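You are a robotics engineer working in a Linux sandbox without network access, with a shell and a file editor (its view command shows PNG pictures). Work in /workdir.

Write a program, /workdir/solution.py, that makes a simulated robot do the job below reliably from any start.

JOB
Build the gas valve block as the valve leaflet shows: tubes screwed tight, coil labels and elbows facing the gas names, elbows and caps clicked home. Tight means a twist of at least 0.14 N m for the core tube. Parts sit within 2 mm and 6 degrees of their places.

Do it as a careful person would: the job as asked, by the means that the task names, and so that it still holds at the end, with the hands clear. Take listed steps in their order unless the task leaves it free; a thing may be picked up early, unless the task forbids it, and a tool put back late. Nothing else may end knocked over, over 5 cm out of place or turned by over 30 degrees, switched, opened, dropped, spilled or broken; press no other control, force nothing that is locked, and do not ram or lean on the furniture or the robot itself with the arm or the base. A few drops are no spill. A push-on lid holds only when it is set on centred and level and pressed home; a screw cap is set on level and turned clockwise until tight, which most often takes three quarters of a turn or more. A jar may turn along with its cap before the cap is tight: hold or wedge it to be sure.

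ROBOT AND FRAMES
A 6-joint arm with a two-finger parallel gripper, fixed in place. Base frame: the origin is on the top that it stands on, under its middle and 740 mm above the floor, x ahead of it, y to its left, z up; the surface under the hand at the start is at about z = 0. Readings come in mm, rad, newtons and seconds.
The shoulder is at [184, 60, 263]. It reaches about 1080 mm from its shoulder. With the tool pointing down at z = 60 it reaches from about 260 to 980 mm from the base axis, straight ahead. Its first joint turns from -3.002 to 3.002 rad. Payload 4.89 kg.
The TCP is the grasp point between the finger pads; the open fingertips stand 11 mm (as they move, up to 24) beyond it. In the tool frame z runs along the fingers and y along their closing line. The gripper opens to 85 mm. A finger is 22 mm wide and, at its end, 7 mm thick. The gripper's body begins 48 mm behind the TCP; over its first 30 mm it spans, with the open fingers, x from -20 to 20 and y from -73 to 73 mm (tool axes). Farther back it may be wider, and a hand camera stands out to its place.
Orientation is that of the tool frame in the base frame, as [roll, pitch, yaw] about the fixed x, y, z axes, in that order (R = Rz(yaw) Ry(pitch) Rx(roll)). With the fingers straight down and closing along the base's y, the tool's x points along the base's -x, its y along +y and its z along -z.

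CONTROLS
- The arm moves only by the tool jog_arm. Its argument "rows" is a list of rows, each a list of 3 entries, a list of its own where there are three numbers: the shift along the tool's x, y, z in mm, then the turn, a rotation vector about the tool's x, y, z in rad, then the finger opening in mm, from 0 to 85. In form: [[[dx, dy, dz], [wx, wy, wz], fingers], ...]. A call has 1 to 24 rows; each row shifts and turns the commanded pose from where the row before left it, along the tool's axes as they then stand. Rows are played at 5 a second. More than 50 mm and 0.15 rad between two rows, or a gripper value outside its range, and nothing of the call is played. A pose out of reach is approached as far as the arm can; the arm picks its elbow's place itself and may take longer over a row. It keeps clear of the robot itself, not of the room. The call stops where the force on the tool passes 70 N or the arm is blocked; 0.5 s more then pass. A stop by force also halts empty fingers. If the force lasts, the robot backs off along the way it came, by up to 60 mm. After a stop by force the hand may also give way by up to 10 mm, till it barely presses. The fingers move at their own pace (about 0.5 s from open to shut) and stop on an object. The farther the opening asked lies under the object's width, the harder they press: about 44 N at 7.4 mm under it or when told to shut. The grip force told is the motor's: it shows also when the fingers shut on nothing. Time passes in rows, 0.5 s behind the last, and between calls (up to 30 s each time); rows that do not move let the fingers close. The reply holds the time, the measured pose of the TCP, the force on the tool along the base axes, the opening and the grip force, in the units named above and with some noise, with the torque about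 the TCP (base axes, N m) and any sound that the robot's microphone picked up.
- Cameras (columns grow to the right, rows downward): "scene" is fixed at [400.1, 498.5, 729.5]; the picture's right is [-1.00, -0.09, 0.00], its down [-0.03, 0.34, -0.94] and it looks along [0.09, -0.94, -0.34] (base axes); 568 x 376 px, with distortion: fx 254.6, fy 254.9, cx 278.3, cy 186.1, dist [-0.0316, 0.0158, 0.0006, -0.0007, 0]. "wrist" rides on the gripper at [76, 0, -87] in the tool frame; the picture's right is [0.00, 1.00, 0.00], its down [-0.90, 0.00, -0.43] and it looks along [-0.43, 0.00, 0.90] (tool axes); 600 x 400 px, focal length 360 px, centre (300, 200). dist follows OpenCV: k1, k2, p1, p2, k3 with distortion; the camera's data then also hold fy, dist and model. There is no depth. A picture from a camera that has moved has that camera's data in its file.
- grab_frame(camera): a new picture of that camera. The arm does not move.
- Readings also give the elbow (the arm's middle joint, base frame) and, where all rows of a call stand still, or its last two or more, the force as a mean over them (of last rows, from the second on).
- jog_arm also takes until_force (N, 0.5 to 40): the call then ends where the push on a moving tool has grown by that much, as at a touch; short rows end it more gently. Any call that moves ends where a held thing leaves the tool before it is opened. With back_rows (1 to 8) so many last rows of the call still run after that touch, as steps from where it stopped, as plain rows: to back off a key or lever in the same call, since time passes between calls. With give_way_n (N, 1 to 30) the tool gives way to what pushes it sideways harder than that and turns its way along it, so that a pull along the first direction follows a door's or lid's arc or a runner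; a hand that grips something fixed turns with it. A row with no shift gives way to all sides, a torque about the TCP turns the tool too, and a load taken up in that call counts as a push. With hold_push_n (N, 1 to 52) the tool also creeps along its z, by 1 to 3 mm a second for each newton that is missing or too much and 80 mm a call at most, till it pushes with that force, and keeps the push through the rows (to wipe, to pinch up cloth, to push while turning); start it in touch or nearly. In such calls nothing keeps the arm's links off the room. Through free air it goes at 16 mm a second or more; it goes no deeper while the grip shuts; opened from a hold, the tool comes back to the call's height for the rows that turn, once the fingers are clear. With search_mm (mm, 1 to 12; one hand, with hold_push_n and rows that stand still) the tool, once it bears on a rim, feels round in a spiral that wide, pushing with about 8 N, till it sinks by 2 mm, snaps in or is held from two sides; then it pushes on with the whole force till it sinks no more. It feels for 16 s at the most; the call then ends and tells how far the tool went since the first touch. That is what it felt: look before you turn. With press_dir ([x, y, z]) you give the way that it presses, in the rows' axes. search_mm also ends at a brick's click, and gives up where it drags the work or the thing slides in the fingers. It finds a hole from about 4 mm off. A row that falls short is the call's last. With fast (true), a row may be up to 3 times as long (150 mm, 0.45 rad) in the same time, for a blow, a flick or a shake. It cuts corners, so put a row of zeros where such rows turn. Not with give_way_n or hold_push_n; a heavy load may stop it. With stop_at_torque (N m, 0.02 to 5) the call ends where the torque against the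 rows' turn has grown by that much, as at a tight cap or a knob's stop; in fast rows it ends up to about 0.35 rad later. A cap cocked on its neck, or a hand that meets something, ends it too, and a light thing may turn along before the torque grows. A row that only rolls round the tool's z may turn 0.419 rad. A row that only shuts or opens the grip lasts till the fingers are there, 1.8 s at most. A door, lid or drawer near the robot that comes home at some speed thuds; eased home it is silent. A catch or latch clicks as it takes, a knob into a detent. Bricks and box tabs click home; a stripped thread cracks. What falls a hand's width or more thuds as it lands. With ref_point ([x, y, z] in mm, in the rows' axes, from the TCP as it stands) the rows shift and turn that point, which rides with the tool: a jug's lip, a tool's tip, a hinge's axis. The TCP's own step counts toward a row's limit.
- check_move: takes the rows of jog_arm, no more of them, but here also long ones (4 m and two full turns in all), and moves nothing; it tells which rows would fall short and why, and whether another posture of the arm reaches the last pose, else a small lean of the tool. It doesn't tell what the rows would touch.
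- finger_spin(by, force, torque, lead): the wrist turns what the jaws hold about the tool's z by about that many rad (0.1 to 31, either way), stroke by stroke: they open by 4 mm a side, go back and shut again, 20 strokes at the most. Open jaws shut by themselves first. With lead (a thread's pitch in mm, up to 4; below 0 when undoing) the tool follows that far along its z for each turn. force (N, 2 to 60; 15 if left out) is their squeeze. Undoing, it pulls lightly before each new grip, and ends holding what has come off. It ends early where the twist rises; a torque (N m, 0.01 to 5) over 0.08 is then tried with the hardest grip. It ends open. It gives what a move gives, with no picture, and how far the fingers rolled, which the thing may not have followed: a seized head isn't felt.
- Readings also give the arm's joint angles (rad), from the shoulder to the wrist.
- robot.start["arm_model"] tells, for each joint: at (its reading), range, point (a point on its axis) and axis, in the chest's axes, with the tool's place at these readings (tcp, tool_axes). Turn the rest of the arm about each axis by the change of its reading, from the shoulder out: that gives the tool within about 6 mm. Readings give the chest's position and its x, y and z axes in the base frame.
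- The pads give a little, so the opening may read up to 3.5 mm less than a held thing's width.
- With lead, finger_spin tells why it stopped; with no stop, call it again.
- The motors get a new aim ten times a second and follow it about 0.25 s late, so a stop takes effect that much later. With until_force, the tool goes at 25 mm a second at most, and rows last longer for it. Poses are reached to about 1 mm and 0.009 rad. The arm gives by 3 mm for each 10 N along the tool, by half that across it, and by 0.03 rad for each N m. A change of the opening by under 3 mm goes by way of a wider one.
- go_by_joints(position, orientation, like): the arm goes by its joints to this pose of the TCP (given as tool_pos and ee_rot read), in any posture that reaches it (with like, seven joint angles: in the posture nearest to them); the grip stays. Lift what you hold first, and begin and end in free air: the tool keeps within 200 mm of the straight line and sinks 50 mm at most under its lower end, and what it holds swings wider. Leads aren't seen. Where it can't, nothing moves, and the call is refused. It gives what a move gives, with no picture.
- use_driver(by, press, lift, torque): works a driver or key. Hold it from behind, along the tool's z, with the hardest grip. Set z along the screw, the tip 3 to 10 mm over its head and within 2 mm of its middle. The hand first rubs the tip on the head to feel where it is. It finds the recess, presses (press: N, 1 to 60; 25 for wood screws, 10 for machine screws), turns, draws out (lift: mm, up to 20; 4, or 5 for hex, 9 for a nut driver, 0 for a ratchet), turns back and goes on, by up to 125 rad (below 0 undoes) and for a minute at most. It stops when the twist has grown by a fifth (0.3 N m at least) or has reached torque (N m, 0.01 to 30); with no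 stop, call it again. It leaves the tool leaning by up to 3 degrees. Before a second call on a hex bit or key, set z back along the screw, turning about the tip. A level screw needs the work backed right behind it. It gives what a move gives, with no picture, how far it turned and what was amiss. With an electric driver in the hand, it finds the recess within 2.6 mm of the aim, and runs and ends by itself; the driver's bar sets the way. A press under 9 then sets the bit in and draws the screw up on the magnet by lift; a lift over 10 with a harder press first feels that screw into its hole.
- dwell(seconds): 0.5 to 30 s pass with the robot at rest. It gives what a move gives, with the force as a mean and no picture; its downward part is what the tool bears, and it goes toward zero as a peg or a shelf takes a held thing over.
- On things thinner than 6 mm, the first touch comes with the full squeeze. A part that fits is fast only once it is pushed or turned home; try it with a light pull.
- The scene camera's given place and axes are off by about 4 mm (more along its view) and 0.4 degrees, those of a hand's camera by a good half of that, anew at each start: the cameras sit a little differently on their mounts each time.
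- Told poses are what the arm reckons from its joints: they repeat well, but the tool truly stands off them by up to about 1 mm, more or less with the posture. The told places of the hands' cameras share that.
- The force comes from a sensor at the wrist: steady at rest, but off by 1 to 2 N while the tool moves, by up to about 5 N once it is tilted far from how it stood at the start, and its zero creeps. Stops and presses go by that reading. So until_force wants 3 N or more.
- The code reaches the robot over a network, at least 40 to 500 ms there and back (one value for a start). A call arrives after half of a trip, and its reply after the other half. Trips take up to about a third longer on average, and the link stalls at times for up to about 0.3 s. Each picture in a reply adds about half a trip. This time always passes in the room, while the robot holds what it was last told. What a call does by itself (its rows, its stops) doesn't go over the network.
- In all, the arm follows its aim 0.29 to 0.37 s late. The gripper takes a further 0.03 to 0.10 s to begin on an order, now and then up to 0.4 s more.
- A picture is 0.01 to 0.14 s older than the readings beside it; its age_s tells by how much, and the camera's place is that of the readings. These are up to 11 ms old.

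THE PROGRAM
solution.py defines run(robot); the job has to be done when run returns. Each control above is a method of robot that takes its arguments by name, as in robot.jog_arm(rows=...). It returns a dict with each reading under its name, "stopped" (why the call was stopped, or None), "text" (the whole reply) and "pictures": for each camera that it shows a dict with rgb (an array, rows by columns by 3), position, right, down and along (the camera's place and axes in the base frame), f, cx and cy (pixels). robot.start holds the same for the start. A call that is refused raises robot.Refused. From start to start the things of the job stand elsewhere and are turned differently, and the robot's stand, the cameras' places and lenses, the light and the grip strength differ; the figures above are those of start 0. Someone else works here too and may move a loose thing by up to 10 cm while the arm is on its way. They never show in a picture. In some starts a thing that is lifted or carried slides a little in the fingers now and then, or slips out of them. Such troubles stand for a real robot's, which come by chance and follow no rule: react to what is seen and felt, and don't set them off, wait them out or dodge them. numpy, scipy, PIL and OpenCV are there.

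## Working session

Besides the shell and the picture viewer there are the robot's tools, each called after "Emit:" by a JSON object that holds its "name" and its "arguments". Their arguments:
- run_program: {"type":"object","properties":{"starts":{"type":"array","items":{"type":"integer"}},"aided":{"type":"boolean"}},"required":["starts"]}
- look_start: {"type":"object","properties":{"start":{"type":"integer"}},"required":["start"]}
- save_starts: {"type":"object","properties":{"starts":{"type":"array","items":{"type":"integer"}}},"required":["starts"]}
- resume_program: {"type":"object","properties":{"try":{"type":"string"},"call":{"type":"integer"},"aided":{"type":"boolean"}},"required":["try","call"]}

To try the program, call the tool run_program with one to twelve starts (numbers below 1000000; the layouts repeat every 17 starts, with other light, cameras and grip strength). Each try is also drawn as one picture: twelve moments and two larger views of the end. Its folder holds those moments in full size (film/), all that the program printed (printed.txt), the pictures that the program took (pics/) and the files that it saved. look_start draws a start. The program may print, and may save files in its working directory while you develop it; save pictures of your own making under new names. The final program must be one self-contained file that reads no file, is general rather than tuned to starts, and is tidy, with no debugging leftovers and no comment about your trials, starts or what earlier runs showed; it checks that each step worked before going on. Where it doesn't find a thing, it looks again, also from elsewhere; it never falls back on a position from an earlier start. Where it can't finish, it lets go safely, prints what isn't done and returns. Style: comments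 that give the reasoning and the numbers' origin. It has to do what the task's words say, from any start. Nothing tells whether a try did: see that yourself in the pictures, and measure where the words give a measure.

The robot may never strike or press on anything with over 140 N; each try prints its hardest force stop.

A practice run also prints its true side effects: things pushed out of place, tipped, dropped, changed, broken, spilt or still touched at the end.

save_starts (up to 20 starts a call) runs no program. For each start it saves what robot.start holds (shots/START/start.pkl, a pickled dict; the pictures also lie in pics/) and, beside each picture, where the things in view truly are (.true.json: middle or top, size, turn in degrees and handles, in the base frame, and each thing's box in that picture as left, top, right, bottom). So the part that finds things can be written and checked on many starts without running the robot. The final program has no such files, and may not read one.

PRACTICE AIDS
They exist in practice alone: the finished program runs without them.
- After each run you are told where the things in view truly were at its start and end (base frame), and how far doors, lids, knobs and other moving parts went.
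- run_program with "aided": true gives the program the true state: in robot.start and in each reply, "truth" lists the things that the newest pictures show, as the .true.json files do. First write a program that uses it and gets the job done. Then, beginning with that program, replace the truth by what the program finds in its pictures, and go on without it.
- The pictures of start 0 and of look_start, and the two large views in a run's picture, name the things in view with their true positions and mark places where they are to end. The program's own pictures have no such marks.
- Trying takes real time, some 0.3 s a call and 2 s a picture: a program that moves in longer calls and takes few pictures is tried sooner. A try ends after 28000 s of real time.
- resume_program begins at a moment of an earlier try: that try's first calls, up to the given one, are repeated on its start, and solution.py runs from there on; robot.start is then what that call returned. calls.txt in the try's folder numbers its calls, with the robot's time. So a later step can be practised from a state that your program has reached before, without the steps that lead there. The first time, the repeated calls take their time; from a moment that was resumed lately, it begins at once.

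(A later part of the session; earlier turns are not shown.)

```bash
cd /workdir && ls -la . src dev && cat src/s1_geom.py src/s2_shapes.py
```

```text
.:
total 56
drwxr-xr-x  9 agent agent  4096 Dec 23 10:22 .
drwxr-xr-x 22 root  root   4096 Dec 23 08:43 ..
drwxr-xr-x  2 agent agent  4096 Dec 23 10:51 dev
drwxr-xr-x  2 agent agent  4096 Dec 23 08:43 pics
drwxr-xr-x 30 agent agent  4096 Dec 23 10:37 runs
drwxr-xr-x 39 agent agent  4096 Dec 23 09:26 shots
-rw-r--r--  1 agent agent 18700 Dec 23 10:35 solution.py
drwxr-xr-x  2 agent agent  4096 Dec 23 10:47 src
drwxr-xr-x  3 agent agent  4096 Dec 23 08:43 start0
drwxr-xr-x  2 agent agent  4096 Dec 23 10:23 v

dev:
total 144
drwxr-xr-x 2 agent agent  4096 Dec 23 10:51 .
drwxr-xr-x 9 agent agent  4096 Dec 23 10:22 ..
-rw-r--r-- 1 agent agent 30193 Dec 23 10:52 _all.py
-rw-r--r-- 1 agent agent  4721 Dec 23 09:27 base.py
-rw-r--r-- 1 agent agent   394 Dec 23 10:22 build.py
-rw-r--r-- 1 agent agent  1736 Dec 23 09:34 exp.py
-rw-r--r-- 1 agent agent   723 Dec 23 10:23 fake.py
-rw-r--r-- 1 agent agent  2117 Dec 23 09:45 fb.py
-rw-r--r-- 1 agent agent  4317 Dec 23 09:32 fit0.py
-rw-r--r-- 1 agent agent  1104 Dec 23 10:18 g1.py
-rw-r--r-- 1 agent agent   176 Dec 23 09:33 h7.npy
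-rw-r--r-- 1 agent agent   581 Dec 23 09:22 k.py
-rw-r--r-- 1 agent agent  1542 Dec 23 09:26 lay.py
-rw-r--r-- 1 agent agent  1744 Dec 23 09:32 m1.py
-rw-r--r-- 1 agent agent  2195 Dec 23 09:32 m2.py
-rw-r--r-- 1 agent agent  1818 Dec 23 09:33 m3.py
-rw-r--r-- 1 agent agent  1839 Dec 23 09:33 m4.py
-rw-r--r-- 1 agent agent   721 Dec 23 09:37 m5.py
-rw-r--r-- 1 agent agent   832 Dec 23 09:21 mont.py
-rw-r--r-- 1 agent agent   878 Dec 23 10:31 self_exp.py
-rw-r--r-- 1 agent agent  1377 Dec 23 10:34 selfan.py
-rw-r--r-- 1 agent agent   502 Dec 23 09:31 show.py
-rw-r--r-- 1 agent agent  6140 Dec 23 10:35 survey_exp.py
-rw-r--r-- 1 agent agent   313 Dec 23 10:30 sv.py
-rw-r--r-- 1 agent agent  1073 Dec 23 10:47 t1.py
-rw-r--r-- 1 agent agent  1758 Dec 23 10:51 t2.py

src:
total 48
drwxr-xr-x 2 agent agent  4096 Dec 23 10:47 .
drwxr-xr-x 9 agent agent  4096 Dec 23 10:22 ..
-rw-r--r-- 1 agent agent  4940 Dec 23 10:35 s1_geom.py
-rw-r--r-- 1 agent agent  7616 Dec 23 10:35 s2_shapes.py
-rw-r--r-- 1 agent agent  4243 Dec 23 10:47 s3_things.py
-rw-r--r-- 1 agent agent 13388 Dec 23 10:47 s4_vision.py
import itertools
from functools import lru_cache

import cv2
import numpy as np
from scipy import ndimage
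from scipy.spatial.transform import Rotation

# ---------------------------------------------------------------------------------------------
# Poses (4 x 4 matrices, mm) and the arm's kinematics
# ---------------------------------------------------------------------------------------------

UP = np.array([0., 0., 1.])


def pose(turn=np.eye(3), at=(0, 0, 0)):
    T = np.eye(4)
    T[:3, :3], T[:3, 3] = turn, at
    return T


def shift(x=0., y=0., z=0.):
    return pose(at=(x, y, z))


def spin(axis, degrees):
    """A turn about the x (0), y (1) or z (2) axis."""
    T = np.eye(4)
    i, j = (axis + 1) % 3, (axis + 2) % 3
    T[i, i] = T[j, j] = np.cos(np.radians(degrees))
    T[j, i] = np.sin(np.radians(degrees))
    T[i, j] = -T[j, i]
    return T


def inverse(T):
    return pose(T[:3, :3].T, -T[:3, :3].T @ T[:3, 3])


def apply(T, points):
    return np.asarray(points, float) @ T[:3, :3].T + T[:3, 3]


def unit(v):
    return v / (np.linalg.norm(v, axis=-1, keepdims=True) + 1e-12)


def cross(a, b):
    """For single vectors, where numpy's own is slow."""
    return np.array([a[1] * b[2] - a[2] * b[1], a[2] * b[0] - a[0] * b[2], a[0] * b[1] - a[1] * b[0]])


def turn_between(A, B):
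    """The rotation vector that takes pose A's axes to pose B's, in A's axes."""
    return Rotation.from_matrix(A[:3, :3].T @ B[:3, :3]).as_rotvec()


def nudged(T, step):
    """T shifted by step[:3] and turned by step[3:], both in its own axes."""
    return T @ pose(Rotation.from_rotvec(step[3:]).as_matrix(), step[:3])


def apart(A, B):
    return np.linalg.norm(A[:3, 3] - B[:3, 3])


def tilt(axis):
    """The angle in degrees between a unit vector and the vertical."""
    return np.degrees(np.arccos(np.clip(axis[2], -1, 1)))


# Link lengths and joint ranges as robot.start["arm_model"] gives them; the ranges are cut by 0.1 rad,
# and the elbow's by more, since a stretched arm follows a straight line badly.
SHOULDER = np.array([60., 0., 263.])
UPPER_ARM, FOREARM, SIDEWAYS, WRIST, HAND = 425., 392., 134., 100., 242.
JOINTS_LOW = np.array([-2.87, -1.56, 0.25, -1.05, 0.35, -2.95])
JOINTS_HIGH = np.array([2.87, 1.85, 2.76, 4.66, 2.79, 2.95])


def arm_axes(q1):
    """The level directions along and across the arm's plane."""
    return np.array([np.cos(q1), np.sin(q1), 0.]), np.array([-np.sin(q1), np.cos(q1), 0.])


def joints_for(tool):
    """The six joint angles for a tool pose, elbow up as at the start; None if out of reach."""
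    ahead = tool[:3, 2]
    wrist = tool[:3, 3] - HAND * ahead - SHOULDER
    radius = np.hypot(wrist[0], wrist[1])
    if radius < SIDEWAYS + 25:
        return None
    q1 = np.arctan2(wrist[1], wrist[0]) - np.arcsin(SIDEWAYS / radius)
    along, across = arm_axes(q1)
    link = unit(cross(ahead, across))
    x, z = (wrist - WRIST * link) @ along, wrist[2] - WRIST * link[2]
    bend = (x * x + z * z - UPPER_ARM ** 2 - FOREARM ** 2) / (2 * UPPER_ARM * FOREARM)
    if abs(bend) > 1:
        return None
    q3 = np.arccos(bend)
    q2 = np.arctan2(x, z) - np.arctan2(FOREARM * np.sin(q3), UPPER_ARM + FOREARM * bend)
    q4 = q2 + q3 + np.arctan2(link[2], link @ along)
    q5 = np.arccos(np.clip(ahead @ across, -1, 1))
    q = np.array([q1, q2, q3, q4, q5, np.arctan2(tool[:3, 1] @ link, -tool[:3, 0] @ link)])
    return q if (q > JOINTS_LOW).all() and (q < JOINTS_HIGH).all() else None


def arm_at(q):
    """The tool pose for joint angles q, and the links as (one end, other end, radius)."""
    along, across = arm_axes(q[0])
    elbow = SHOULDER + UPPER_ARM * (np.sin(q[1]) * along + np.cos(q[1]) * UP)
    knuckle = elbow + FOREARM * (np.sin(q[1] + q[2]) * along + np.cos(q[1] + q[2]) * UP)
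    link = np.cos(q[3] - q[1] - q[2]) * along + np.sin(q[3] - q[1] - q[2]) * UP
    ahead = np.cos(q[4]) * across + np.sin(q[4]) * cross(across, link)
    wrist = knuckle + SIDEWAYS * across + WRIST * link
    x = -link * np.cos(q[5]) - cross(ahead, link) * np.sin(q[5])
    tool = pose(np.c_[x, cross(ahead, x), ahead], wrist + HAND * ahead)
    links = [(SHOULDER + 138 * across, elbow + 138 * across, 72), (elbow + 138 * across, elbow, 72),
             (elbow, knuckle, 55), (knuckle - 20 * across, knuckle + SIDEWAYS * across, 52),
             (wrist - 130 * link, wrist, 52), (wrist - 30 * ahead, wrist + 90 * ahead, 48)]
    return tool, links


# The hand camera's pose on the tool, from the robot's description (x right, y down, z ahead).
CAMERA = pose(np.array([[0, 1, 0], [-.9026, 0, -.4305], [-.4305, 0, .9026]]).T, (76, 0, -87))


def view_pose(target, distance, azimuth, slant, roll=0):
    """The tool pose that has the camera look at target from an azimuth, slant degrees off the vertical."""
    camera = pose(at=target) @ spin(2, azimuth - 90) @ spin(0, -slant) @ shift(z=distance) @ spin(0, 180)
    return camera @ spin(2, roll) @ inverse(CAMERA)
# ---------------------------------------------------------------------------------------------
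# Solids. A shape is a tuple of them; it serves both to find a thing in pictures and to keep clear of it.
# ---------------------------------------------------------------------------------------------

class Box:
    def __init__(self, low, high, colour='', bevel=0.):
        self.low, self.high = np.array(low, float), np.array(high, float)
        self.middle, self.half = (self.low + self.high) / 2, (self.high - self.low) / 2
        self.colour, self.bevel = colour, bevel

    def distance(self, points):
        out = np.abs(points - self.middle) - (self.half - self.bevel)
        return np.linalg.norm(np.maximum(out, 0), axis=-1) + np.minimum(out.max(-1), 0) - self.bevel

    def surface(self, step):
        grid = np.stack(np.meshgrid(*[np.linspace(-1, 1, 2 + int(2 * h / step)) for h in self.half]), -1)
        grid = grid.reshape(-1, 3)
        return self.middle + self.half * grid[np.abs(grid).max(1) == 1]

    def edges(self, eye, step):
        """Points on the edges and the edges' directions."""
        points, ways = [], []
        for k, a, b in itertools.product(range(3), (-1, 1), (-1, 1)):
            way, corner = np.eye(3)[k], np.roll([0, a, b], k)
            core = self.middle + corner * (self.half - self.bevel)
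            # A rounded edge shows its outline where one face is seen, and its crest where both are.
            out = unit(cross(way, eye - core))
            out *= np.sign(out @ corner)
            if (out * corner).min() < 0:
                out = unit(corner)
            count = max(2, int(2 * self.half[k] / step))
            along = ((np.arange(count) + .5) / count * 2 - 1) * (self.half[k] - 1.5 * self.bevel)
            points.append(core + self.bevel * out + np.outer(along, way))
            ways.append(np.tile(way, (count, 1)))
        return np.vstack(points), np.vstack(ways)


class Round:
    """A cylinder along the x (0), y (1) or z (2) axis, with chamfered ends."""

    def __init__(self, radius, start, end, colour='', chamfers=(0, 0), at=(0, 0, 0), axis=2):
        self.radius, self.start, self.end, self.colour, self.chamfers = radius, start, end, colour, chamfers
        self.at = np.array(at, float)
        self.a, self.u, self.v = np.roll(np.eye(3), -axis, 0)
        self.low = self.at + start * self.a - radius * (self.u + self.v)
        self.high = self.at + end * self.a + radius * (self.u + self.v)
        self.rings = {(radius, start + chamfers[0]), (radius, end - chamfers[1]),
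                      (radius - chamfers[0], start), (radius - chamfers[1], end)}

    def distance(self, points):
        local = points - self.at
        z, out = local @ self.a, np.hypot(local @ self.u, local @ self.v) - self.radius
        beyond = np.maximum(self.start - z, z - self.end)
        plain = np.hypot(np.maximum(out, 0), np.maximum(beyond, 0)) + np.minimum(np.maximum(out, beyond), 0)
        slope = out + np.maximum(self.start + self.chamfers[0] - z, z - self.end + self.chamfers[1])
        return np.maximum(plain, slope * np.sqrt(.5))

    def ring(self, radius, z, step):
        angles = np.linspace(0, 2 * np.pi, max(8, int(2 * np.pi * radius / step)), endpoint=False)[:, None]
        cos, sin = np.cos(angles), np.sin(angles)
        return self.at + z * self.a + radius * (cos * self.u + sin * self.v), cos * self.v - sin * self.u

    def surface(self, step):
        heights = np.linspace(self.start, self.end, 2 + int((self.end - self.start) / step))
        rings = [(self.radius, z) for z in heights]
        rings += itertools.product(np.arange(self.radius - step, 0, -step), (self.start, self.end))
        return np.vstack([self.ring(radius, z, step)[0] for radius, z in rings])

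    def edges(self, eye, step):
        """Points on the rims and on the outline as seen from eye, and the edges' directions."""
        points, ways = map(list, zip(*[self.ring(radius, z, step) for radius, z in sorted(self.rings)]))
        x, y = (eye - self.at) @ self.u, (eye - self.at) @ self.v
        start, length = self.start + self.chamfers[0], self.end - self.start - sum(self.chamfers)
        if np.hypot(x, y) > self.radius and length > 1:
            count = max(1, int(length / step))
            line = self.at + np.outer(start + length * (np.arange(count) + .5) / count, self.a)
            for angle in np.arctan2(y, x) + np.array([-1, 1]) * np.arccos(self.radius / np.hypot(x, y)):
                points.append(line + self.radius * (np.cos(angle) * self.u + np.sin(angle) * self.v))
                ways.append(np.tile(self.a, (count, 1)))
        return np.vstack(points), np.vstack(ways)


class Tent:
    """A leaflet card that leans back from its foot at y = 0; all behind its face counts as solid."""
    LEAN = np.radians(27)

    def __init__(self, left, right):
        self.low, self.high = np.array([left, 0., 0.]), np.array([right, 200., 267.])
        self.box = Box(self.low, self.high)

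    def distance(self, points):
        return np.maximum(self.box.distance(points), points @ [0, -np.cos(self.LEAN), np.sin(self.LEAN)])


def distance_to(shape, points):
    return np.min([solid.distance(points) for solid in shape], 0)


@lru_cache(None)
def surface_of(shape, step=4.):
    points = np.vstack([solid.surface(step) for solid in shape])
    return points[distance_to(shape, points) > -.5]


def fingertip(opening):
    """How far the fingertips stand beyond the TCP: they swing on 57.5 mm links, from 11 mm when open."""
    return np.sqrt(57.5 ** 2 - (opening / 2 - 5.7) ** 2) - 33


PAD_HALF = 11.  # half a finger's width
HAND_BODY = (Box((-20, -73, -105), (20, 73, -48)), Round(40, -150, -78), Box((-56, -20, -128), (-30, 20, -88)),
             Box((54, -22, -112), (98, 22, -65)), Box((30, -10, -135), (80, 10, -95)))


@lru_cache(None)
def finger_shape(opening):
    """Pad, finger back and links of both fingers, as measured in pictures of the gripper."""
    y, tip = opening / 2, fingertip(opening)
    boxes = (((-PAD_HALF, y, tip - 38), (PAD_HALF, y + 7.5, tip)), ((-9, y, tip - 40), (9, y + 15, tip - 10)),
             ((-20, y, tip - 60), (20, y + 31, tip - 36)), ((-20, y, -50), (20, (y + 104) / 2, tip - 52)))
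    return tuple(Box((a[0], min(s * a[1], s * b[1]), a[2]), (b[0], max(s * a[1], s * b[1]), b[2]))
                 for a, b in boxes for s in (-1, 1))


@lru_cache(None)
def hand_balls(opening):
    """The hand's surface as points, each with a margin that grows with the doubt about that part's size."""
    fingers = finger_shape(opening)
    groups = [(surface_of(fingers[:4], 4.), 0.), (surface_of(fingers[4:], 8.), 1.), (surface_of(HAND_BODY, 10.), 4.)]
    return np.vstack([p for p, _ in groups]), np.concatenate([np.full(len(p), margin) for p, margin in groups])


class Body:
    """A shape at a pose."""

    def __init__(self, shape, at):
        self.shape, self.pose = shape, at
        low, high = np.min([s.low for s in shape], 0), np.max([s.high for s in shape], 0)
        self.hull = Box(low, high)

    def local(self, points):
        return (points - self.pose[:3, 3]) @ self.pose[:3, :3]

    def distance(self, points):
        return distance_to(self.shape, self.local(points))

    def gap(self, points, radii, enough):
        """The least distance to balls of these radii, or enough if it is more."""
        local = self.local(points)
        near = (np.abs(local - self.hull.middle) - self.hull.half).max(1) - radii < enough
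        return min(enough, (distance_to(self.shape, local[near]) - radii[near]).min()) if near.any() else enough
```

```bash
cd /workdir && cat src/s3_things.py src/s4_vision.py
```

```text
# ---------------------------------------------------------------------------------------------
# The things of the job. Sizes are those of the parts, measured in hand-camera pictures.
# The block's frame: origin on the bench under the middle of its top, x from the green to the blue
# station, y away from the gas names. Each part's frame stands as it does when it is fitted.
# ---------------------------------------------------------------------------------------------

STATIONS = {'green': -66., 'red': 0., 'blue': 66.}
BLOCK_TOP, PORT_Y, BORE_Y = 43., -22., 20.
BLOCK = (Box((-102, -42, 0), (102, 42, BLOCK_TOP)), Box((-120, -56, 0), (120, 60, 8)),
         *(Round(5.5, 8, 13, at=(x, y, 0)) for x in (-111, 111) for y in (-26, 30)))
BLOCK_MARKS = (Box((-102, -42, BLOCK_TOP - .01), (102, 42, BLOCK_TOP)),
               *(Round(radius, BLOCK_TOP, BLOCK_TOP, at=(x, y, 0))
                 for x in STATIONS.values() for radius, y in ((12.9, PORT_Y), (10.15, BORE_Y))))
PLUNGER_RACK = (Box((-80, -90, 0), (80, 90, 19)),)
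COIL_RACK = (Box((-90, -75, 0), (90, 75, 5)), *(Round(7, 5, 16, at=(x, -44, 0)) for x in (-60, 0, 60)))


class Kind:
    """A sort of part: its shape, the colour that gives it away, and the ways it can lie on a level top."""

    def __init__(self, name, shape, colour, rests, is_round=False):
        self.name, self.shape, self.colour, self.is_round = name, shape, colour, is_round
        self.skin = surface_of(shape, 1.2)
        self.colours = np.array([solid.colour for solid in shape])[
            np.argmin([solid.distance(self.skin) - .001 * k for k, solid in enumerate(shape)], 0)]
        self.middle = self.skin[self.colours == colour].mean(0)
        self.rests = [self.laid(turn) for turn in rests]

    def laid(self, turn):
        """The pose with these axes that stands on z = 0 with its middle over the origin."""
        x, y, _ = turn[:3, :3] @ self.middle
        return pose(turn[:3, :3], (-x, -y, -(self.skin @ turn[2, :3]).min()))


def elbow_kind(colour):
    """The origin is where the hose's axis (along -y) meets the stem's (along -z)."""
    shape = (Round(3.9, -23, -9, 'steel'), Round(7, -22, -7, colour, axis=1), Round(7.5, -24.5, -22, 'dark', axis=1),
             Box((-8, -8, -10), (8, 8, 8), colour, 1.5))
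    rests = [spin(1, 90), spin(1, -90), spin(0, 37), spin(0, -90), spin(0, 90), spin(0, 180)]
    return Kind(colour + ' elbow', shape, colour, rests)


PLUNGER = Kind('plunger', (Round(5.95, 1.7, 40, 'steel', (0, 1.3)), Round(5.7, 0, 1.7, 'dark')), 'steel',
               [pose(), spin(0, 90), spin(0, 180)], True)
TUBE = Kind('core tube', (Round(9.7, 0, 6.8, 'yellow'), Round(14.05, 6.8, 18.6, 'yellow'),
                          Round(8.5, 18.6, 51.7, 'steel', (0, 1.3)), Round(4.5, 51.7, 60, 'steel', (0, 1)),
                          Round(6.3, 0, 0, 'hole')), 'yellow', [pose(), spin(0, 99.5)], True)
CAP = Kind('cap', (Round(11.1, 0, 12.5, 'yellow', (0, 1.3)), Round(5, 0, 0, 'hole')), 'yellow',
           [pose(), spin(0, 90), spin(0, 180)], True)
COIL = Kind('coil', (Box((-16, -18, 0), (16, 18, 34), 'dark', 1.5), Box((-10.4, 17, 7.5), (10.4, 21, 28.4), 'dark'),
                     *(Box((x - .6, 21, 16), (x + .6, 29, 21), 'yellow') for x in (-6.9, 0, 6.9)),
                     Box((-12, -18.05, 5), (12, -18, 22), 'light'), Round(9.5, 0, 0, 'hole'), Round(9.5, 34, 34, 'hole')),
            'dark', [pose(), spin(1, 180), spin(1, 90), spin(1, -90), spin(0, 90), spin(0, -56), spin(0, -130)])
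ELBOWS = {colour: elbow_kind(colour) for colour in STATIONS}
STOCK = {PLUNGER: 3, TUBE: 3, CAP: 3, COIL: 3, **{kind: 1 for kind in ELBOWS.values()}}


class Part(Body):
    def __init__(self, kind, at, score=0.):
        super().__init__(kind.shape, at)
        self.kind, self.score = kind, score

    @property
    def middle(self):
        return apply(self.pose, self.hull.middle)

    def overlaps(self, other):
        return other.distance(apply(self.pose, surface_of(self.shape))).min() < -2.5


# The robot's own foot in the base frame: a raised plate, the camera mast and the first joint's housing.
STAND = Body((Box((-120, -215, 65), (152, 130, 97)), Round(36, 0, 1200, at=(-82, -166, 0)),
              Round(80, 0, 330, at=(60, 0, 0))), pose())
# ---------------------------------------------------------------------------------------------
# Pictures, and fitting shapes to them
# ---------------------------------------------------------------------------------------------

def ramp(x, low, high):
    return np.clip((x - low) / (high - low), 0, 1)


def blur(image, sigma):
    return cv2.GaussianBlur(image, (0, 0), sigma)


def sample(image, pixels):
    """The image's values at an array of pixels (two leading axes); zero outside."""
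    return cv2.remap(image, pixels.astype(np.float32), None, cv2.INTER_LINEAR)


class Picture:
    def __init__(self, frame):
        self.told = self.pose = pose(np.c_[frame['right'], frame['down'], frame['along']], frame['position'])
        self.focal = np.array([frame['f'], frame.get('fy', frame['f'])])
        self.centre = np.array([frame['cx'], frame['cy']]) - .5
        self.distortion = frame.get('dist')
        # Brightness, red over green and blue over green, as logarithms: shadows change only the first.
        logs = np.log(blur(frame['rgb'].astype(np.float32), .7) + 10)
        self.tones = np.dstack([logs.mean(2), logs[..., 0] - logs[..., 1], logs[..., 2] - logs[..., 1]])
        self.size = np.array(logs.shape[1::-1])

    @property
    def eye(self):
        return self.pose[:3, 3]

    def project(self, points):
        local = (points - self.eye) @ self.pose[:3, :3]
        flat = local[..., :2] / np.maximum(local[..., 2:], 1e-2)
        if self.distortion is not None:
            r2 = np.minimum((flat * flat).sum(-1, keepdims=True), 4)
            flat = flat * (1 + self.distortion[0] * r2 + self.distortion[1] * r2 * r2)
        return np.clip(flat * self.focal + self.centre, -9e3, 9e3)

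    def silhouette(self, solids, at, grow):
        """A mask of where these solids show, grown by some mm."""
        mask = np.zeros(self.size[::-1], np.uint8)
        for solid in solids:
            points = apply(at, Box(solid.low - grow, solid.high + grow).surface(20))
            points = points[(points - self.eye) @ self.pose[:3, 2] > 8]
            if len(points) > 2:
                cv2.fillConvexPoly(mask, cv2.convexHull(np.rint(self.project(points)).astype(np.int32)), 1)
        return mask > 0

    def woody(self):
        """Pixels in the range of colours that the bench has under any of the lights."""
        return (abs(self.tones[..., 1] - .2) < .16) & (abs(self.tones[..., 2] + .36) < .17)


class Look(Picture):
    """A hand-camera picture with its colour and edge maps. Colours are taken relative to the bench's wood."""
    MAPS = ('red', 'green', 'blue', 'yellow', 'dark', 'steel', 'light', 'hole')

    def __init__(self, frame, tool, opening, wood=None, correction=np.zeros(6)):
        super().__init__(frame)
        self.tool, self.pose = tool, nudged(self.told, correction)
        self.clear = ~self.silhouette(finger_shape(round(opening)), tool, 0.)
        self.clear[[0, -1]] = self.clear[:, [0, -1]] = False
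        woody = self.woody() & self.clear
        own = np.median(self.tones[woody if woody.mean() > .03 else self.clear], 0)
        self.wood = own if wood is None else np.r_[own[0], wood[1:]]
        level, a, b = np.moveaxis(self.tones - self.wood.astype(np.float32), 2, 0)
        # Relative to wood, (a, b) is about (-.16, .27) for anything grey, (0, -.6) for the caps, (0, -.35) for
        # brass, and (.6, .15), (-.8, -.2), (-.5, .75) for the red, green and blue elbows.
        red, green, blue = ramp(a - .3 * np.abs(b), .12, .3), ramp(np.minimum(-a - .6 * b, -a), .15, .4), ramp(b, .38, .55)
        plain = (1 - red) * (1 - green) * (1 - blue)
        grey = ramp(b, .06, .18) * plain
        dark = ramp(-level, .25, .55) * ramp(b, -.05, .1) * plain
        self.maps = {'red': red, 'green': green, 'blue': blue, 'yellow': ramp(-b, .08, .25) * plain, 'dark': dark,
                     'steel': grey * ramp(level, -.9, -.5), 'light': ramp(level, -.8, -.4) * plain,
                     'hole': ramp(-level, .2, .7), 'wood': 1 - ramp(np.hypot(a, b), .09, .17)}
        # Edges as doubled angles, so that the channels add up whatever their sign.
        channels = self.tones * np.float32([1, 2, 1.2])
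        dx, dy = (cv2.Sobel(channels, cv2.CV_32F, i, 1 - i, scale=1 / 8) for i in (1, 0))
        self.edges = np.dstack([(dx * dx - dy * dy).sum(2), 2 * (dx * dy).sum(2)])
        self.directions = self.edges / ((dx * dx + dy * dy).sum(2, keepdims=True) + FAINT_EDGE ** 2)

    def normals(self, points, ways):
        """The pixels of points on edges, and the edges' normals there."""
        pixels = self.project(points)
        along = unit(self.project(points + .1 * ways) - pixels)
        return pixels, np.c_[-along[:, 1], along[:, 0]]

    def index(self, pixels):
        pixels = np.clip(np.rint(pixels), 0, self.size - 1).astype(int)
        return pixels[..., 1] * self.size[0] + pixels[..., 0]

    def match(self, points, ways, reach):
        """For points on edges: how far (px) the picture's edge lies across each, with what weight, and
        how that distance changes as the point moves."""
        pixels, normals = self.normals(points, ways)
        steps = np.linspace(-2.5, 2.5, 21) * reach
        edges = sample(self.edges, pixels[:, None] + normals[:, None] * steps[:, None])
        strength = np.maximum((edges * doubled(normals)[:, None]).sum(2), 0)
        peak = strength.max(1) + 1e-12
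        votes = (strength / peak[:, None]) ** 1.5 * np.exp(-.5 * (steps / reach) ** 2)
        offsets = votes @ steps / (votes.sum(1) + 1e-9)
        weights = peak / (peak + FAINT_EDGE ** 2) * self.clear.ravel()[self.index(pixels)] / (1 + (offsets / reach) ** 2)
        local = (points - self.eye) @ self.pose[:3, :3]
        slopes = np.c_[normals, -(normals * local[:, :2]).sum(1) / local[:, 2]] * self.focal[0] / local[:, 2:]
        return offsets, weights, slopes @ self.pose[:3, :3].T


FAINT_EDGE = .015  # change of the logarithms per pixel; grain and wood figure stay under a third of it
EDGE_STEP, PATCH = 1.5, 2.5  # mm between a model's edge points and between its colour points


def doubled(normals):
    return np.c_[normals[:, 0] ** 2 - normals[:, 1] ** 2, 2 * normals[:, 0] * normals[:, 1]]


def unhidden(shape, points, eye):
    depths = np.array([.6, 1.2, 2.2, 3.5, 5, 7, 10, 13, 17, 21, 26, 32, 39, 47])
    return distance_to(shape, points[:, None] + unit(eye - points)[:, None] * depths[:, None]).min(1) > -.12


def outline(shape, at, eye):
    """The edge points of a shape that are seen from eye, and their directions, in the shape's frame."""
    eye = apply(inverse(at), eye)
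    points, ways = map(np.vstack, zip(*[solid.edges(eye, EDGE_STEP) for solid in shape]))
    seen = unhidden(shape, points, eye)
    return points[seen], ways[seen]


@lru_cache(4096)
def appearance(kind, eye):
    """A part's edges and evenly spread colour points as seen from eye, all in its own frame."""
    ray = unit(np.array(eye) - kind.middle)
    side = unit(cross(ray, np.eye(3)[np.argmin(np.abs(ray))]))
    flat = kind.skin @ np.c_[side, cross(ray, side)] / PATCH
    cells = np.rint(flat)
    order = np.argsort(np.linalg.norm(flat - cells, axis=1) * 6 - kind.skin @ ray)
    front = order[np.unique(cells[order] @ [1, 999], return_index=True)[1]]
    front = front[np.linalg.norm(flat - cells, axis=1)[front] < .42]
    return (*outline(kind.shape, pose(), np.array(eye)), kind.skin[front], kind.colours[front])


# How much of its colour a point must show to speak for the part, and what the point then counts. Steel
# mirrors the wood, so little is asked of it; holes may show anything that lies behind them.
COLOUR_RULES = {'steel': (.25, .5), 'hole': (.4, .7), 'light': (.5, 1.)}


def rate(kind, at, looks, shifts=np.zeros((1, 3)), coarse=False):
    """How well a part at this pose, moved by each shift, explains the looks.

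    Returns the scores (matched edge and colour points less unmatched ones, per look), and the shares
    of matched edges and of the part's telling colour."""
    sums = np.zeros((6, len(shifts)))
    for look in looks:
        eye = apply(inverse(at), look.eye) - kind.middle
        eye = unit(np.rint(unit(eye) * 6)) * 260 if coarse else np.rint(eye / 4) * 4
        points, ways, patches, colours = appearance(kind, tuple(eye + kind.middle))
        middle = apply(at, kind.middle)
        moves = (look.project(middle + shifts) - look.project(middle))[:, None]
        pixels, normals = look.normals(apply(at, points), ways @ at[:3, :3].T)
        index, clear = look.index(pixels + moves), look.clear.ravel()
        agree = (look.directions.reshape(-1, 2)[index] * doubled(normals)).sum(2) * clear[index]
        sums[0] += agree.sum(1) - .25 * clear[index].sum(1)
        sums[1:3] += agree.sum(1), clear[index].sum(1)
        index = look.index(look.project(apply(at, patches)) + moves)
        for colour in set(colours):
            own = index[:, colours == colour]
            shown, count = (look.maps[colour].ravel()[own] * clear[own]).sum(1), clear[own].sum(1)
            least, worth = COLOUR_RULES.get(colour, (.5, 1.))
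            sums[0] += worth * (shown - least * count)
            if colour == kind.colour:
                sums[3:5] += shown, count
    return sums[0] / len(looks), sums[1] / (sums[2] + 1), sums[3] / (sums[4] + 1)


LEVEL = np.eye(6)[[0, 1, 5]]  # the motions of a thing that lies on a level top: x, y and yaw
FREE = np.eye(6)


def fit(shape, at, looks, motions=LEVEL, reaches=(3, 2, 2, 1.4, 1.4, 1, 1, 1)):
    """Moves a shape by the given motions (rows of shift and turn, base axes) till its edges lie on the looks'."""
    centre = np.mean([(solid.low + solid.high) / 2 for solid in shape[:1]], 0)
    for k, reach in enumerate(reaches):
        if k % 4 == 0:
            outlines = [outline(shape, at, look.eye) for look in looks]
        pivot = apply(at, centre)
        # The damping stands for a doubt of 1 mm and 0.1 rad per step against about a pixel per point.
        normal, push = motions @ np.diag([1, 1, 1, 100, 100, 100.]) @ motions.T, np.zeros(len(motions))
        for look, (points, ways) in zip(looks, outlines):
            points = apply(at, points)
            offsets, weights, slopes = look.match(points, ways @ at[:3, :3].T, reach)
            rows = np.c_[slopes, np.cross(points - pivot, slopes)] @ motions.T
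            normal += rows.T @ (rows * weights[:, None])
            push += rows.T @ (weights * offsets)
        step = 1.3 * np.linalg.solve(normal, push) @ motions
        at = pose(Rotation.from_rotvec(step[3:]).as_matrix(), pivot + step[:3]) @ shift(*-pivot) @ at
    return at


def spot_block(picture, cell=4.):
    """The block's rough pose from a green, a red and a blue disc in a row at its height, and how clear that is."""
    x, y = np.meshgrid(np.arange(-700, 1100, cell), np.arange(-1000, 1000, cell))
    logs = np.dstack([picture.tones[..., 0] * 0, picture.tones[..., 1], picture.tones[..., 2]])
    purity = np.dstack([logs[..., k] - np.delete(logs, k, 2).max(2) for k in range(3)])
    plan = blur(sample(purity, picture.project(np.dstack([x, y, np.full(x.shape, BLOCK_TOP)]))), 4 / cell)

    def seen(k, at, dx, dy):
        move = -apply(at, (dx, dy, 0)) / cell
        return cv2.warpAffine(plan[..., k], np.float32([[1, 0, move[0]], [0, 1, move[1]]]), x.shape[::-1])

    best = (-np.inf, None)
    for yaw in range(0, 360, 4):
        turn = spin(2, yaw)
        score = np.min([seen(k, turn, along, 0) - np.max([seen(k, turn, along + dx, dy).clip(0) for dx, dy in
                                                          ((33, 0), (-33, 0), (0, 30))], 0)
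                        for k, along in enumerate(STATIONS.values())], 0)
        i = np.unravel_index(score.argmax(), score.shape)
        if score[i] > best[0]:
            best = (score[i], shift(x[i], y[i]) @ turn @ shift(y=-PORT_Y))
    return best


def calibrate(block, looks):
    """Fits the block's top and the camera's true seat on the hand to looks from several sides.

    Returns the block's pose, the correction to the camera's told pose, and the share of matched edges."""
    correction = np.zeros(6)
    for reach in (4, 4, 3, 3, 2, 2, 1.5, 1.5) + (1,) * 10:
        # The told seat is good to about 2.5 mm and 0.004 rad; the weights allow for errors shared by all points.
        prior = np.r_[0, 0, 0, 0, [3.] * 3, [1e6] * 3]
        normal, push, matched = np.diag(prior + 1), -prior * np.r_[np.zeros(4), correction], []
        for look in looks:
            points, ways = outline(BLOCK_MARKS, block, look.eye)
            points = apply(block, points)
            offsets, weights, slopes = look.match(points, ways @ block[:3, :3].T, reach)
            axes = look.pose[:3, :3]
            rows = np.c_[slopes, np.cross(points - block[:3, 3], slopes)[:, 2],
                         -slopes @ axes, -np.cross(points - look.eye, slopes) @ axes]
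            normal += rows.T @ (rows * weights[:, None])
            push += rows.T @ (weights * offsets)
            matched += list(weights[look.clear.ravel()[look.index(look.project(points))]])
        step = 1.2 * np.linalg.solve(normal, push)
        block = shift(*step[:3]) @ block @ spin(2, np.degrees(step[3]))
        correction = correction + step[4:]
        for look in looks:
            look.pose = nudged(look.told, correction)
    return block, correction, np.mean(matched)
```

```bash
cd /workdir && cat dev/survey_exp.py dev/build.py dev/sv.py dev/t1.py dev/fake.py dev/show.py
```

```text
import pickle
class Picture:
    def __init__(s,c):
        s.rgb=c['rgb']; s.p=np.array(c['position']); s.R=np.c_[c['right'],c['down'],c['along']]; s.f=np.array([c['f'],c.get('fy',c['f'])]); s.c=np.array([c['cx'],c['cy']])-.5; s.dist=c.get('dist'); s.model=c.get('model')
    def project(s,X):
        Y=(X-s.p)@s.R; z=np.where(Y[...,2:]>5,Y[...,2:],1e-3); n=Y[...,:2]/z
        if s.dist is not None:
            r2=np.minimum((n*n).sum(-1,keepdims=True),4); n=n*(1+s.dist[0]*r2+s.dist[1]*r2*r2)
        return np.clip(n*s.f+s.c,-1e4,1e4)
def find_block(pic,cell=4.):
    xs,ys=np.arange(-700,1100,cell),np.arange(-1000,1000,cell); X,Y=np.meshgrid(xs,ys)
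    L=np.log(pic.rgb.astype(np.float32)+15)
    opp=np.dstack([L[...,k]-np.delete(L,k,2).max(2) for k in (1,0,2)])
    uv=pic.project(np.dstack([X,Y,X*0+43])).astype(np.float32)
    top=cv2.GaussianBlur(cv2.remap(opp,uv[...,0],uv[...,1],cv2.INTER_LINEAR),(0,0),4/cell)
    best=np.full(X.shape,-9.,np.float32); turn=np.zeros(X.shape)
    def at(k,d):
        return cv2.warpAffine(top[...,k],np.float32([[1,0,-d[0]/cell],[0,1,-d[1]/cell]]),X.shape[::-1])
    for a in np.radians(np.arange(0,360,4)):
        u=np.array([np.cos(a),np.sin(a)]); v=np.array([-u[1],u[0]])
        sc=np.min([at(k,u*66*(k-1))-np.max([at(k,u*66*(k-1)+o).clip(0) for o in (u*33,-u*33,v*30)],0) for k in range(3)],0)
        m=sc>best; best[m]=sc[m]; turn[m]=a
    j=np.unravel_index(best.argmax(),best.shape); a=turn[j]
    return shift(X[j]-22*np.sin(a),Y[j]+22*np.cos(a))@spin(2,np.degrees(a))
STAND = Body((Box((-125, -218, 0), (152, 92, 100)), Round(36, 0, 1200, at=(-85, -165, 0)), Round(98, 0, 330, at=(60, 0, 0))), pose())
def segment_distance(points, a, b):
    along = np.clip((points - a) @ (b - a) / ((b - a) @ (b - a)), 0, 1)
    return np.linalg.norm(points - a - along[:, None] * (b - a), axis=1)
class World:
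    def __init__(s): s.bodies=[]
    def clearance(s,tool,opening,enough=25.):
        q=joints_for(tool)
        if q is None: return -99
        hand,m=hand_balls(opening); hand=apply(tool,hand); links=arm_at(q)[1]
        balls=np.vstack([np.c_[np.linspace(a,b,10),np.full(10,r)] for a,b,r in links])
        P=np.vstack([balls[:,:3],hand]); r=np.r_[balls[:,3],m]
        own=min(STAND.gap(P[10:],r[10:],30),(STAND.shape[1].distance(P[:10])-72).min(),(segment_distance(P[30:],*links[0][:2])-r[30:]).min()-80,(segment_distance(hand,*links[2][:2])).min()-60)
        if own<0: return -50
        g=min(enough,(P[:,2]-r).min())
        for b in s.bodies: g=b.gap(P,r,g)
        return g
def joint_path(stops):
    qs=[joints_for(T) for T in stops]
    if any(q is None for q in qs): return None
    out=[]
    for a,b,A,B in zip(qs,qs[1:],stops,stops[1:]):
        n=int(max(1,apart(A,B)/48,np.abs(b-a).max()/.15))
        while True:
            P=[arm_at(a+(b-a)*i/n)[0] for i in range(n+1)]
            if all(apart(u,v)<48 and np.linalg.norm(turn_between(u,v))<.145 for u,v in zip(P,P[1:])): break
            n+=1+n//6
        out+=P[1:]
    return out
def rows_of(start,poses,w):
    return [[(inverse(a)@b)[:3,3].tolist(),turn_between(a,b).tolist(),float(w)] for a,b in zip([start]+poses,poses)]
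def tool_of(r): return pose(Rotation.from_euler('xyz',r['ee_rot']).as_matrix(),r['tool_pos'])
def lifted(T,h):
    for pull in (0,60,120,200,300,-60,-120):
        L=T.copy(); L[2,3]=max(h,T[2,3]); L[:2,3]-=pull*unit(T[:2,3]-SHOULDER[:2])
        if joints_for(L) is not None: return L
    return T
class Arm:
    def __init__(s,robot,world): s.robot=robot; s.world=world; s.last=robot.start; s.aim=tool_of(s.last); s.w=85
    def follow(s,P):
        for i in range(0,len(P),24):
            s.last=s.robot.jog_arm(rows=rows_of(s.aim,P[i:i+24],s.w)); s.aim=P[i:i+24][-1]
            if s.last['stopped']: print('STOP',s.last['stopped']); s.aim=tool_of(s.last); return False
        return True
    def travel(s,goal):
        need=min(20,s.world.clearance(s.aim,s.w)-2)
        for via in [[]]+[[lifted(s.aim,h),lifted(goal,h)] for h in (200,330,450)]:
            P=joint_path([s.aim]+via+[goal])
            if P and all(s.world.clearance(T,s.w)>=need for T in P):
                k=(len(P)+23)//24
                r=s.robot.check_move(rows=rows_of(s.aim,P[::-k][::-1],s.w))
                if 'would fall short' in r: print('short',np.round(joints_for(goal),1),r['text'].split('(')[1][:60]); continue
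                return s.follow(P+[P[-1]]*2)
        return False
def run(robot):
    out={'start':{k:v for k,v in robot.start.items()},'pics':[]}
    try:
        w=World(); a=Arm(robot,w)
        B=find_block(Picture(robot.start['pictures']['scene'])); out['block']=B
        w.bodies=[Body((Box((-600,-320,0),(1200,250,100)),),B),Body((Tent(-320,1000),),B@shift(y=130)),Body((Box((-2000,350,0),(2000,900,2000)),Box((-1100,150,0),(-700,400,500))),B)]
        up=a.aim.copy(); up[2,3]=max(up[2,3],360); n=int(apart(up,a.aim)/45)+1
        a.follow([pose(up[:3,:3],a.aim[:3,3]+(up-a.aim)[:3,3]*(i+1)/n) for i in range(n)])
        def shot(tag,cands):
            q0=joints_for(a.aim); ok=[]
            for c,T in cands:
                q=joints_for(T)
                if q is not None: ok.append((c+np.abs(q-q0).max()*.3,T))
            for c,T in sorted(ok,key=lambda t:t[0]):
                if w.clearance(T,85)>=24 and a.travel(T):
                    r=robot.grab_frame(camera='wrist'); p=r['pictures']['wrist']; p['tool']=tool_of(a.last); p['truth']=r.get('truth'); p['tag']=tag; out['pics'].append(p); return
            print('no view',tag)
        for az in (-90,0,180,-45,-135):
            shot(f'cal{az}',[(abs(d)/20+abs(r)/60+abs(sl-25)/15,B@view_pose((0,0,43),240,az+d,sl,r)) for d in (0,20,-20) for r in (0,45,-45,90,-90,180) for sl in (25,12)])
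        X=[-450,-270,-90,90,270,450]
        for x,y in [(x,110) for x in X]+[(x,-160) for x in X[::-1]]:
            shot(f's{x}_{y}',[(sl/12+(az!=-90)*(sl>0)*.3+abs(np.sin(np.radians(r+az+90)))*.5,B@view_pose((x,y,0),370,az,sl,r)) for az in (-90,0,90,180,-45,-135) for r in (0,90,-90,180) for sl in (0,12,25,40,55)])
        print('t',a.last['t'])
    finally:
        pickle.dump(out,open('survey.pkl','wb'))
import sys,glob,os
def source(extra=()):
    return '\n\n'.join(open(f).read().rstrip('\n')+'\n' for f in sorted(glob.glob('/workdir/src/s*.py'))+list(extra))
def load(g,extra=()):
    open('/workdir/dev/_all.py','w').write(source(extra))
    exec(compile(source(extra),'/workdir/dev/_all.py','exec'),g)
if __name__=='__main__':
    open('/workdir/solution.py','w').write(source(sys.argv[1:]))
import sys,pickle,glob,cv2,numpy as np
from show import sheet
def survey(n): return pickle.load(open(glob.glob(f'/workdir/runs/*_start{n}/survey.pkl')[-1],'rb'))
if __name__=='__main__':
    d=survey(int(sys.argv[1])); P={p['tag']:p for p in d['pics']}
    sheet(P,[k for k in P if k[0]=='s'],'../v/a.png',3,0,1)
import build,time
from sv import *
build.load(globals())
np.set_printoptions(precision=2,suppress=True,linewidth=200)
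ALL=list(range(102,117))+[100,118]
def prepared(n,verbose=False):
    d=survey(n); t=time.time()
    s,B=spot_block(Picture(d['start']['pictures']['scene']))
    L=[Look(p,p['tool'],85) for p in d['pics'][:5]]
    s2,B2=spot_block(L[0]); 
    B3,corr,m=calibrate(B2,L)
    wood=np.median([k.wood for k in L],0)
    L+=[Look(p,p['tool'],85,wood,corr) for p in d['pics'][5:]]
    T={}
    for p in d['pics']:
        for x in p['truth']: T[(x['name'],round(x['centre'][0]/4),round(x['centre'][1]/4))]=x
    if verbose:
        tr=[x for x in T.values() if 'manifold' in x['name']][0]
        print(n,round(s,2),round(s2,2),(inverse(B3)@B)[:2,3],(inverse(B3)@B2)[:2,3],'err',apply(inverse(B3),tr['centre']),round(np.degrees(np.arctan2(B3[1,0],B3[0,0]))-tr['yaw'],1)%360,corr[:3],corr[3:]*1000,round(m,2),(inverse(L[0].tool)@L[0].pose)[:3,3],round(time.time()-t,1))
    return B3,L,list(T.values())
if __name__=='__main__':
    for n in ALL: prepared(n,True)
# dry run without the simulator
import sys,pickle,time,numpy as np
sys.path.insert(0,'/workdir'); import solution as S
class R:
    def __init__(s,n): s.start=pickle.load(open(f'/workdir/shots/{n}/start.pkl','rb')); s.T=S.tool_of(s.start); s.n=0
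    def jog_arm(s,rows,**k):
        for d,w,f in rows:
            assert np.linalg.norm(d)<=50 and np.linalg.norm(w)<=.15
            s.T=S.nudged(s.T,np.r_[d,w]); s.n+=1
        return dict(tool_pos=s.T[:3,3],ee_rot=S.Rotation.from_matrix(s.T[:3,:3]).as_euler('xyz'),stopped=None,t=s.n/5)
    def check_move(s,rows): return {}
    def grab_frame(s,camera): return {'pictures':{'wrist':{}}}
for n in range(17):
    t=time.time(); S.run(R(n)); print(n,round(time.time()-t,1))
import pickle,sys,cv2,numpy as np
def sheet(pics,keys,out,cols,half,scale,c=(300,200)):
    ims=[]
    for k in keys:
        im=pics[k]['rgb'][:,:,::-1]
        if half: im=im[c[1]-half:c[1]+half,c[0]-half:c[0]+half]
        im=cv2.resize(im,None,fx=scale,fy=scale,interpolation=cv2.INTER_CUBIC); cv2.putText(im,str(k),(4,16),0,0.55,(255,255,0),1); ims.append(im)
    while len(ims)%cols: ims.append(ims[0]*0)
    cv2.imwrite(out,np.vstack([np.hstack(ims[i:i+cols]) for i in range(0,len(ims),cols)]))
```

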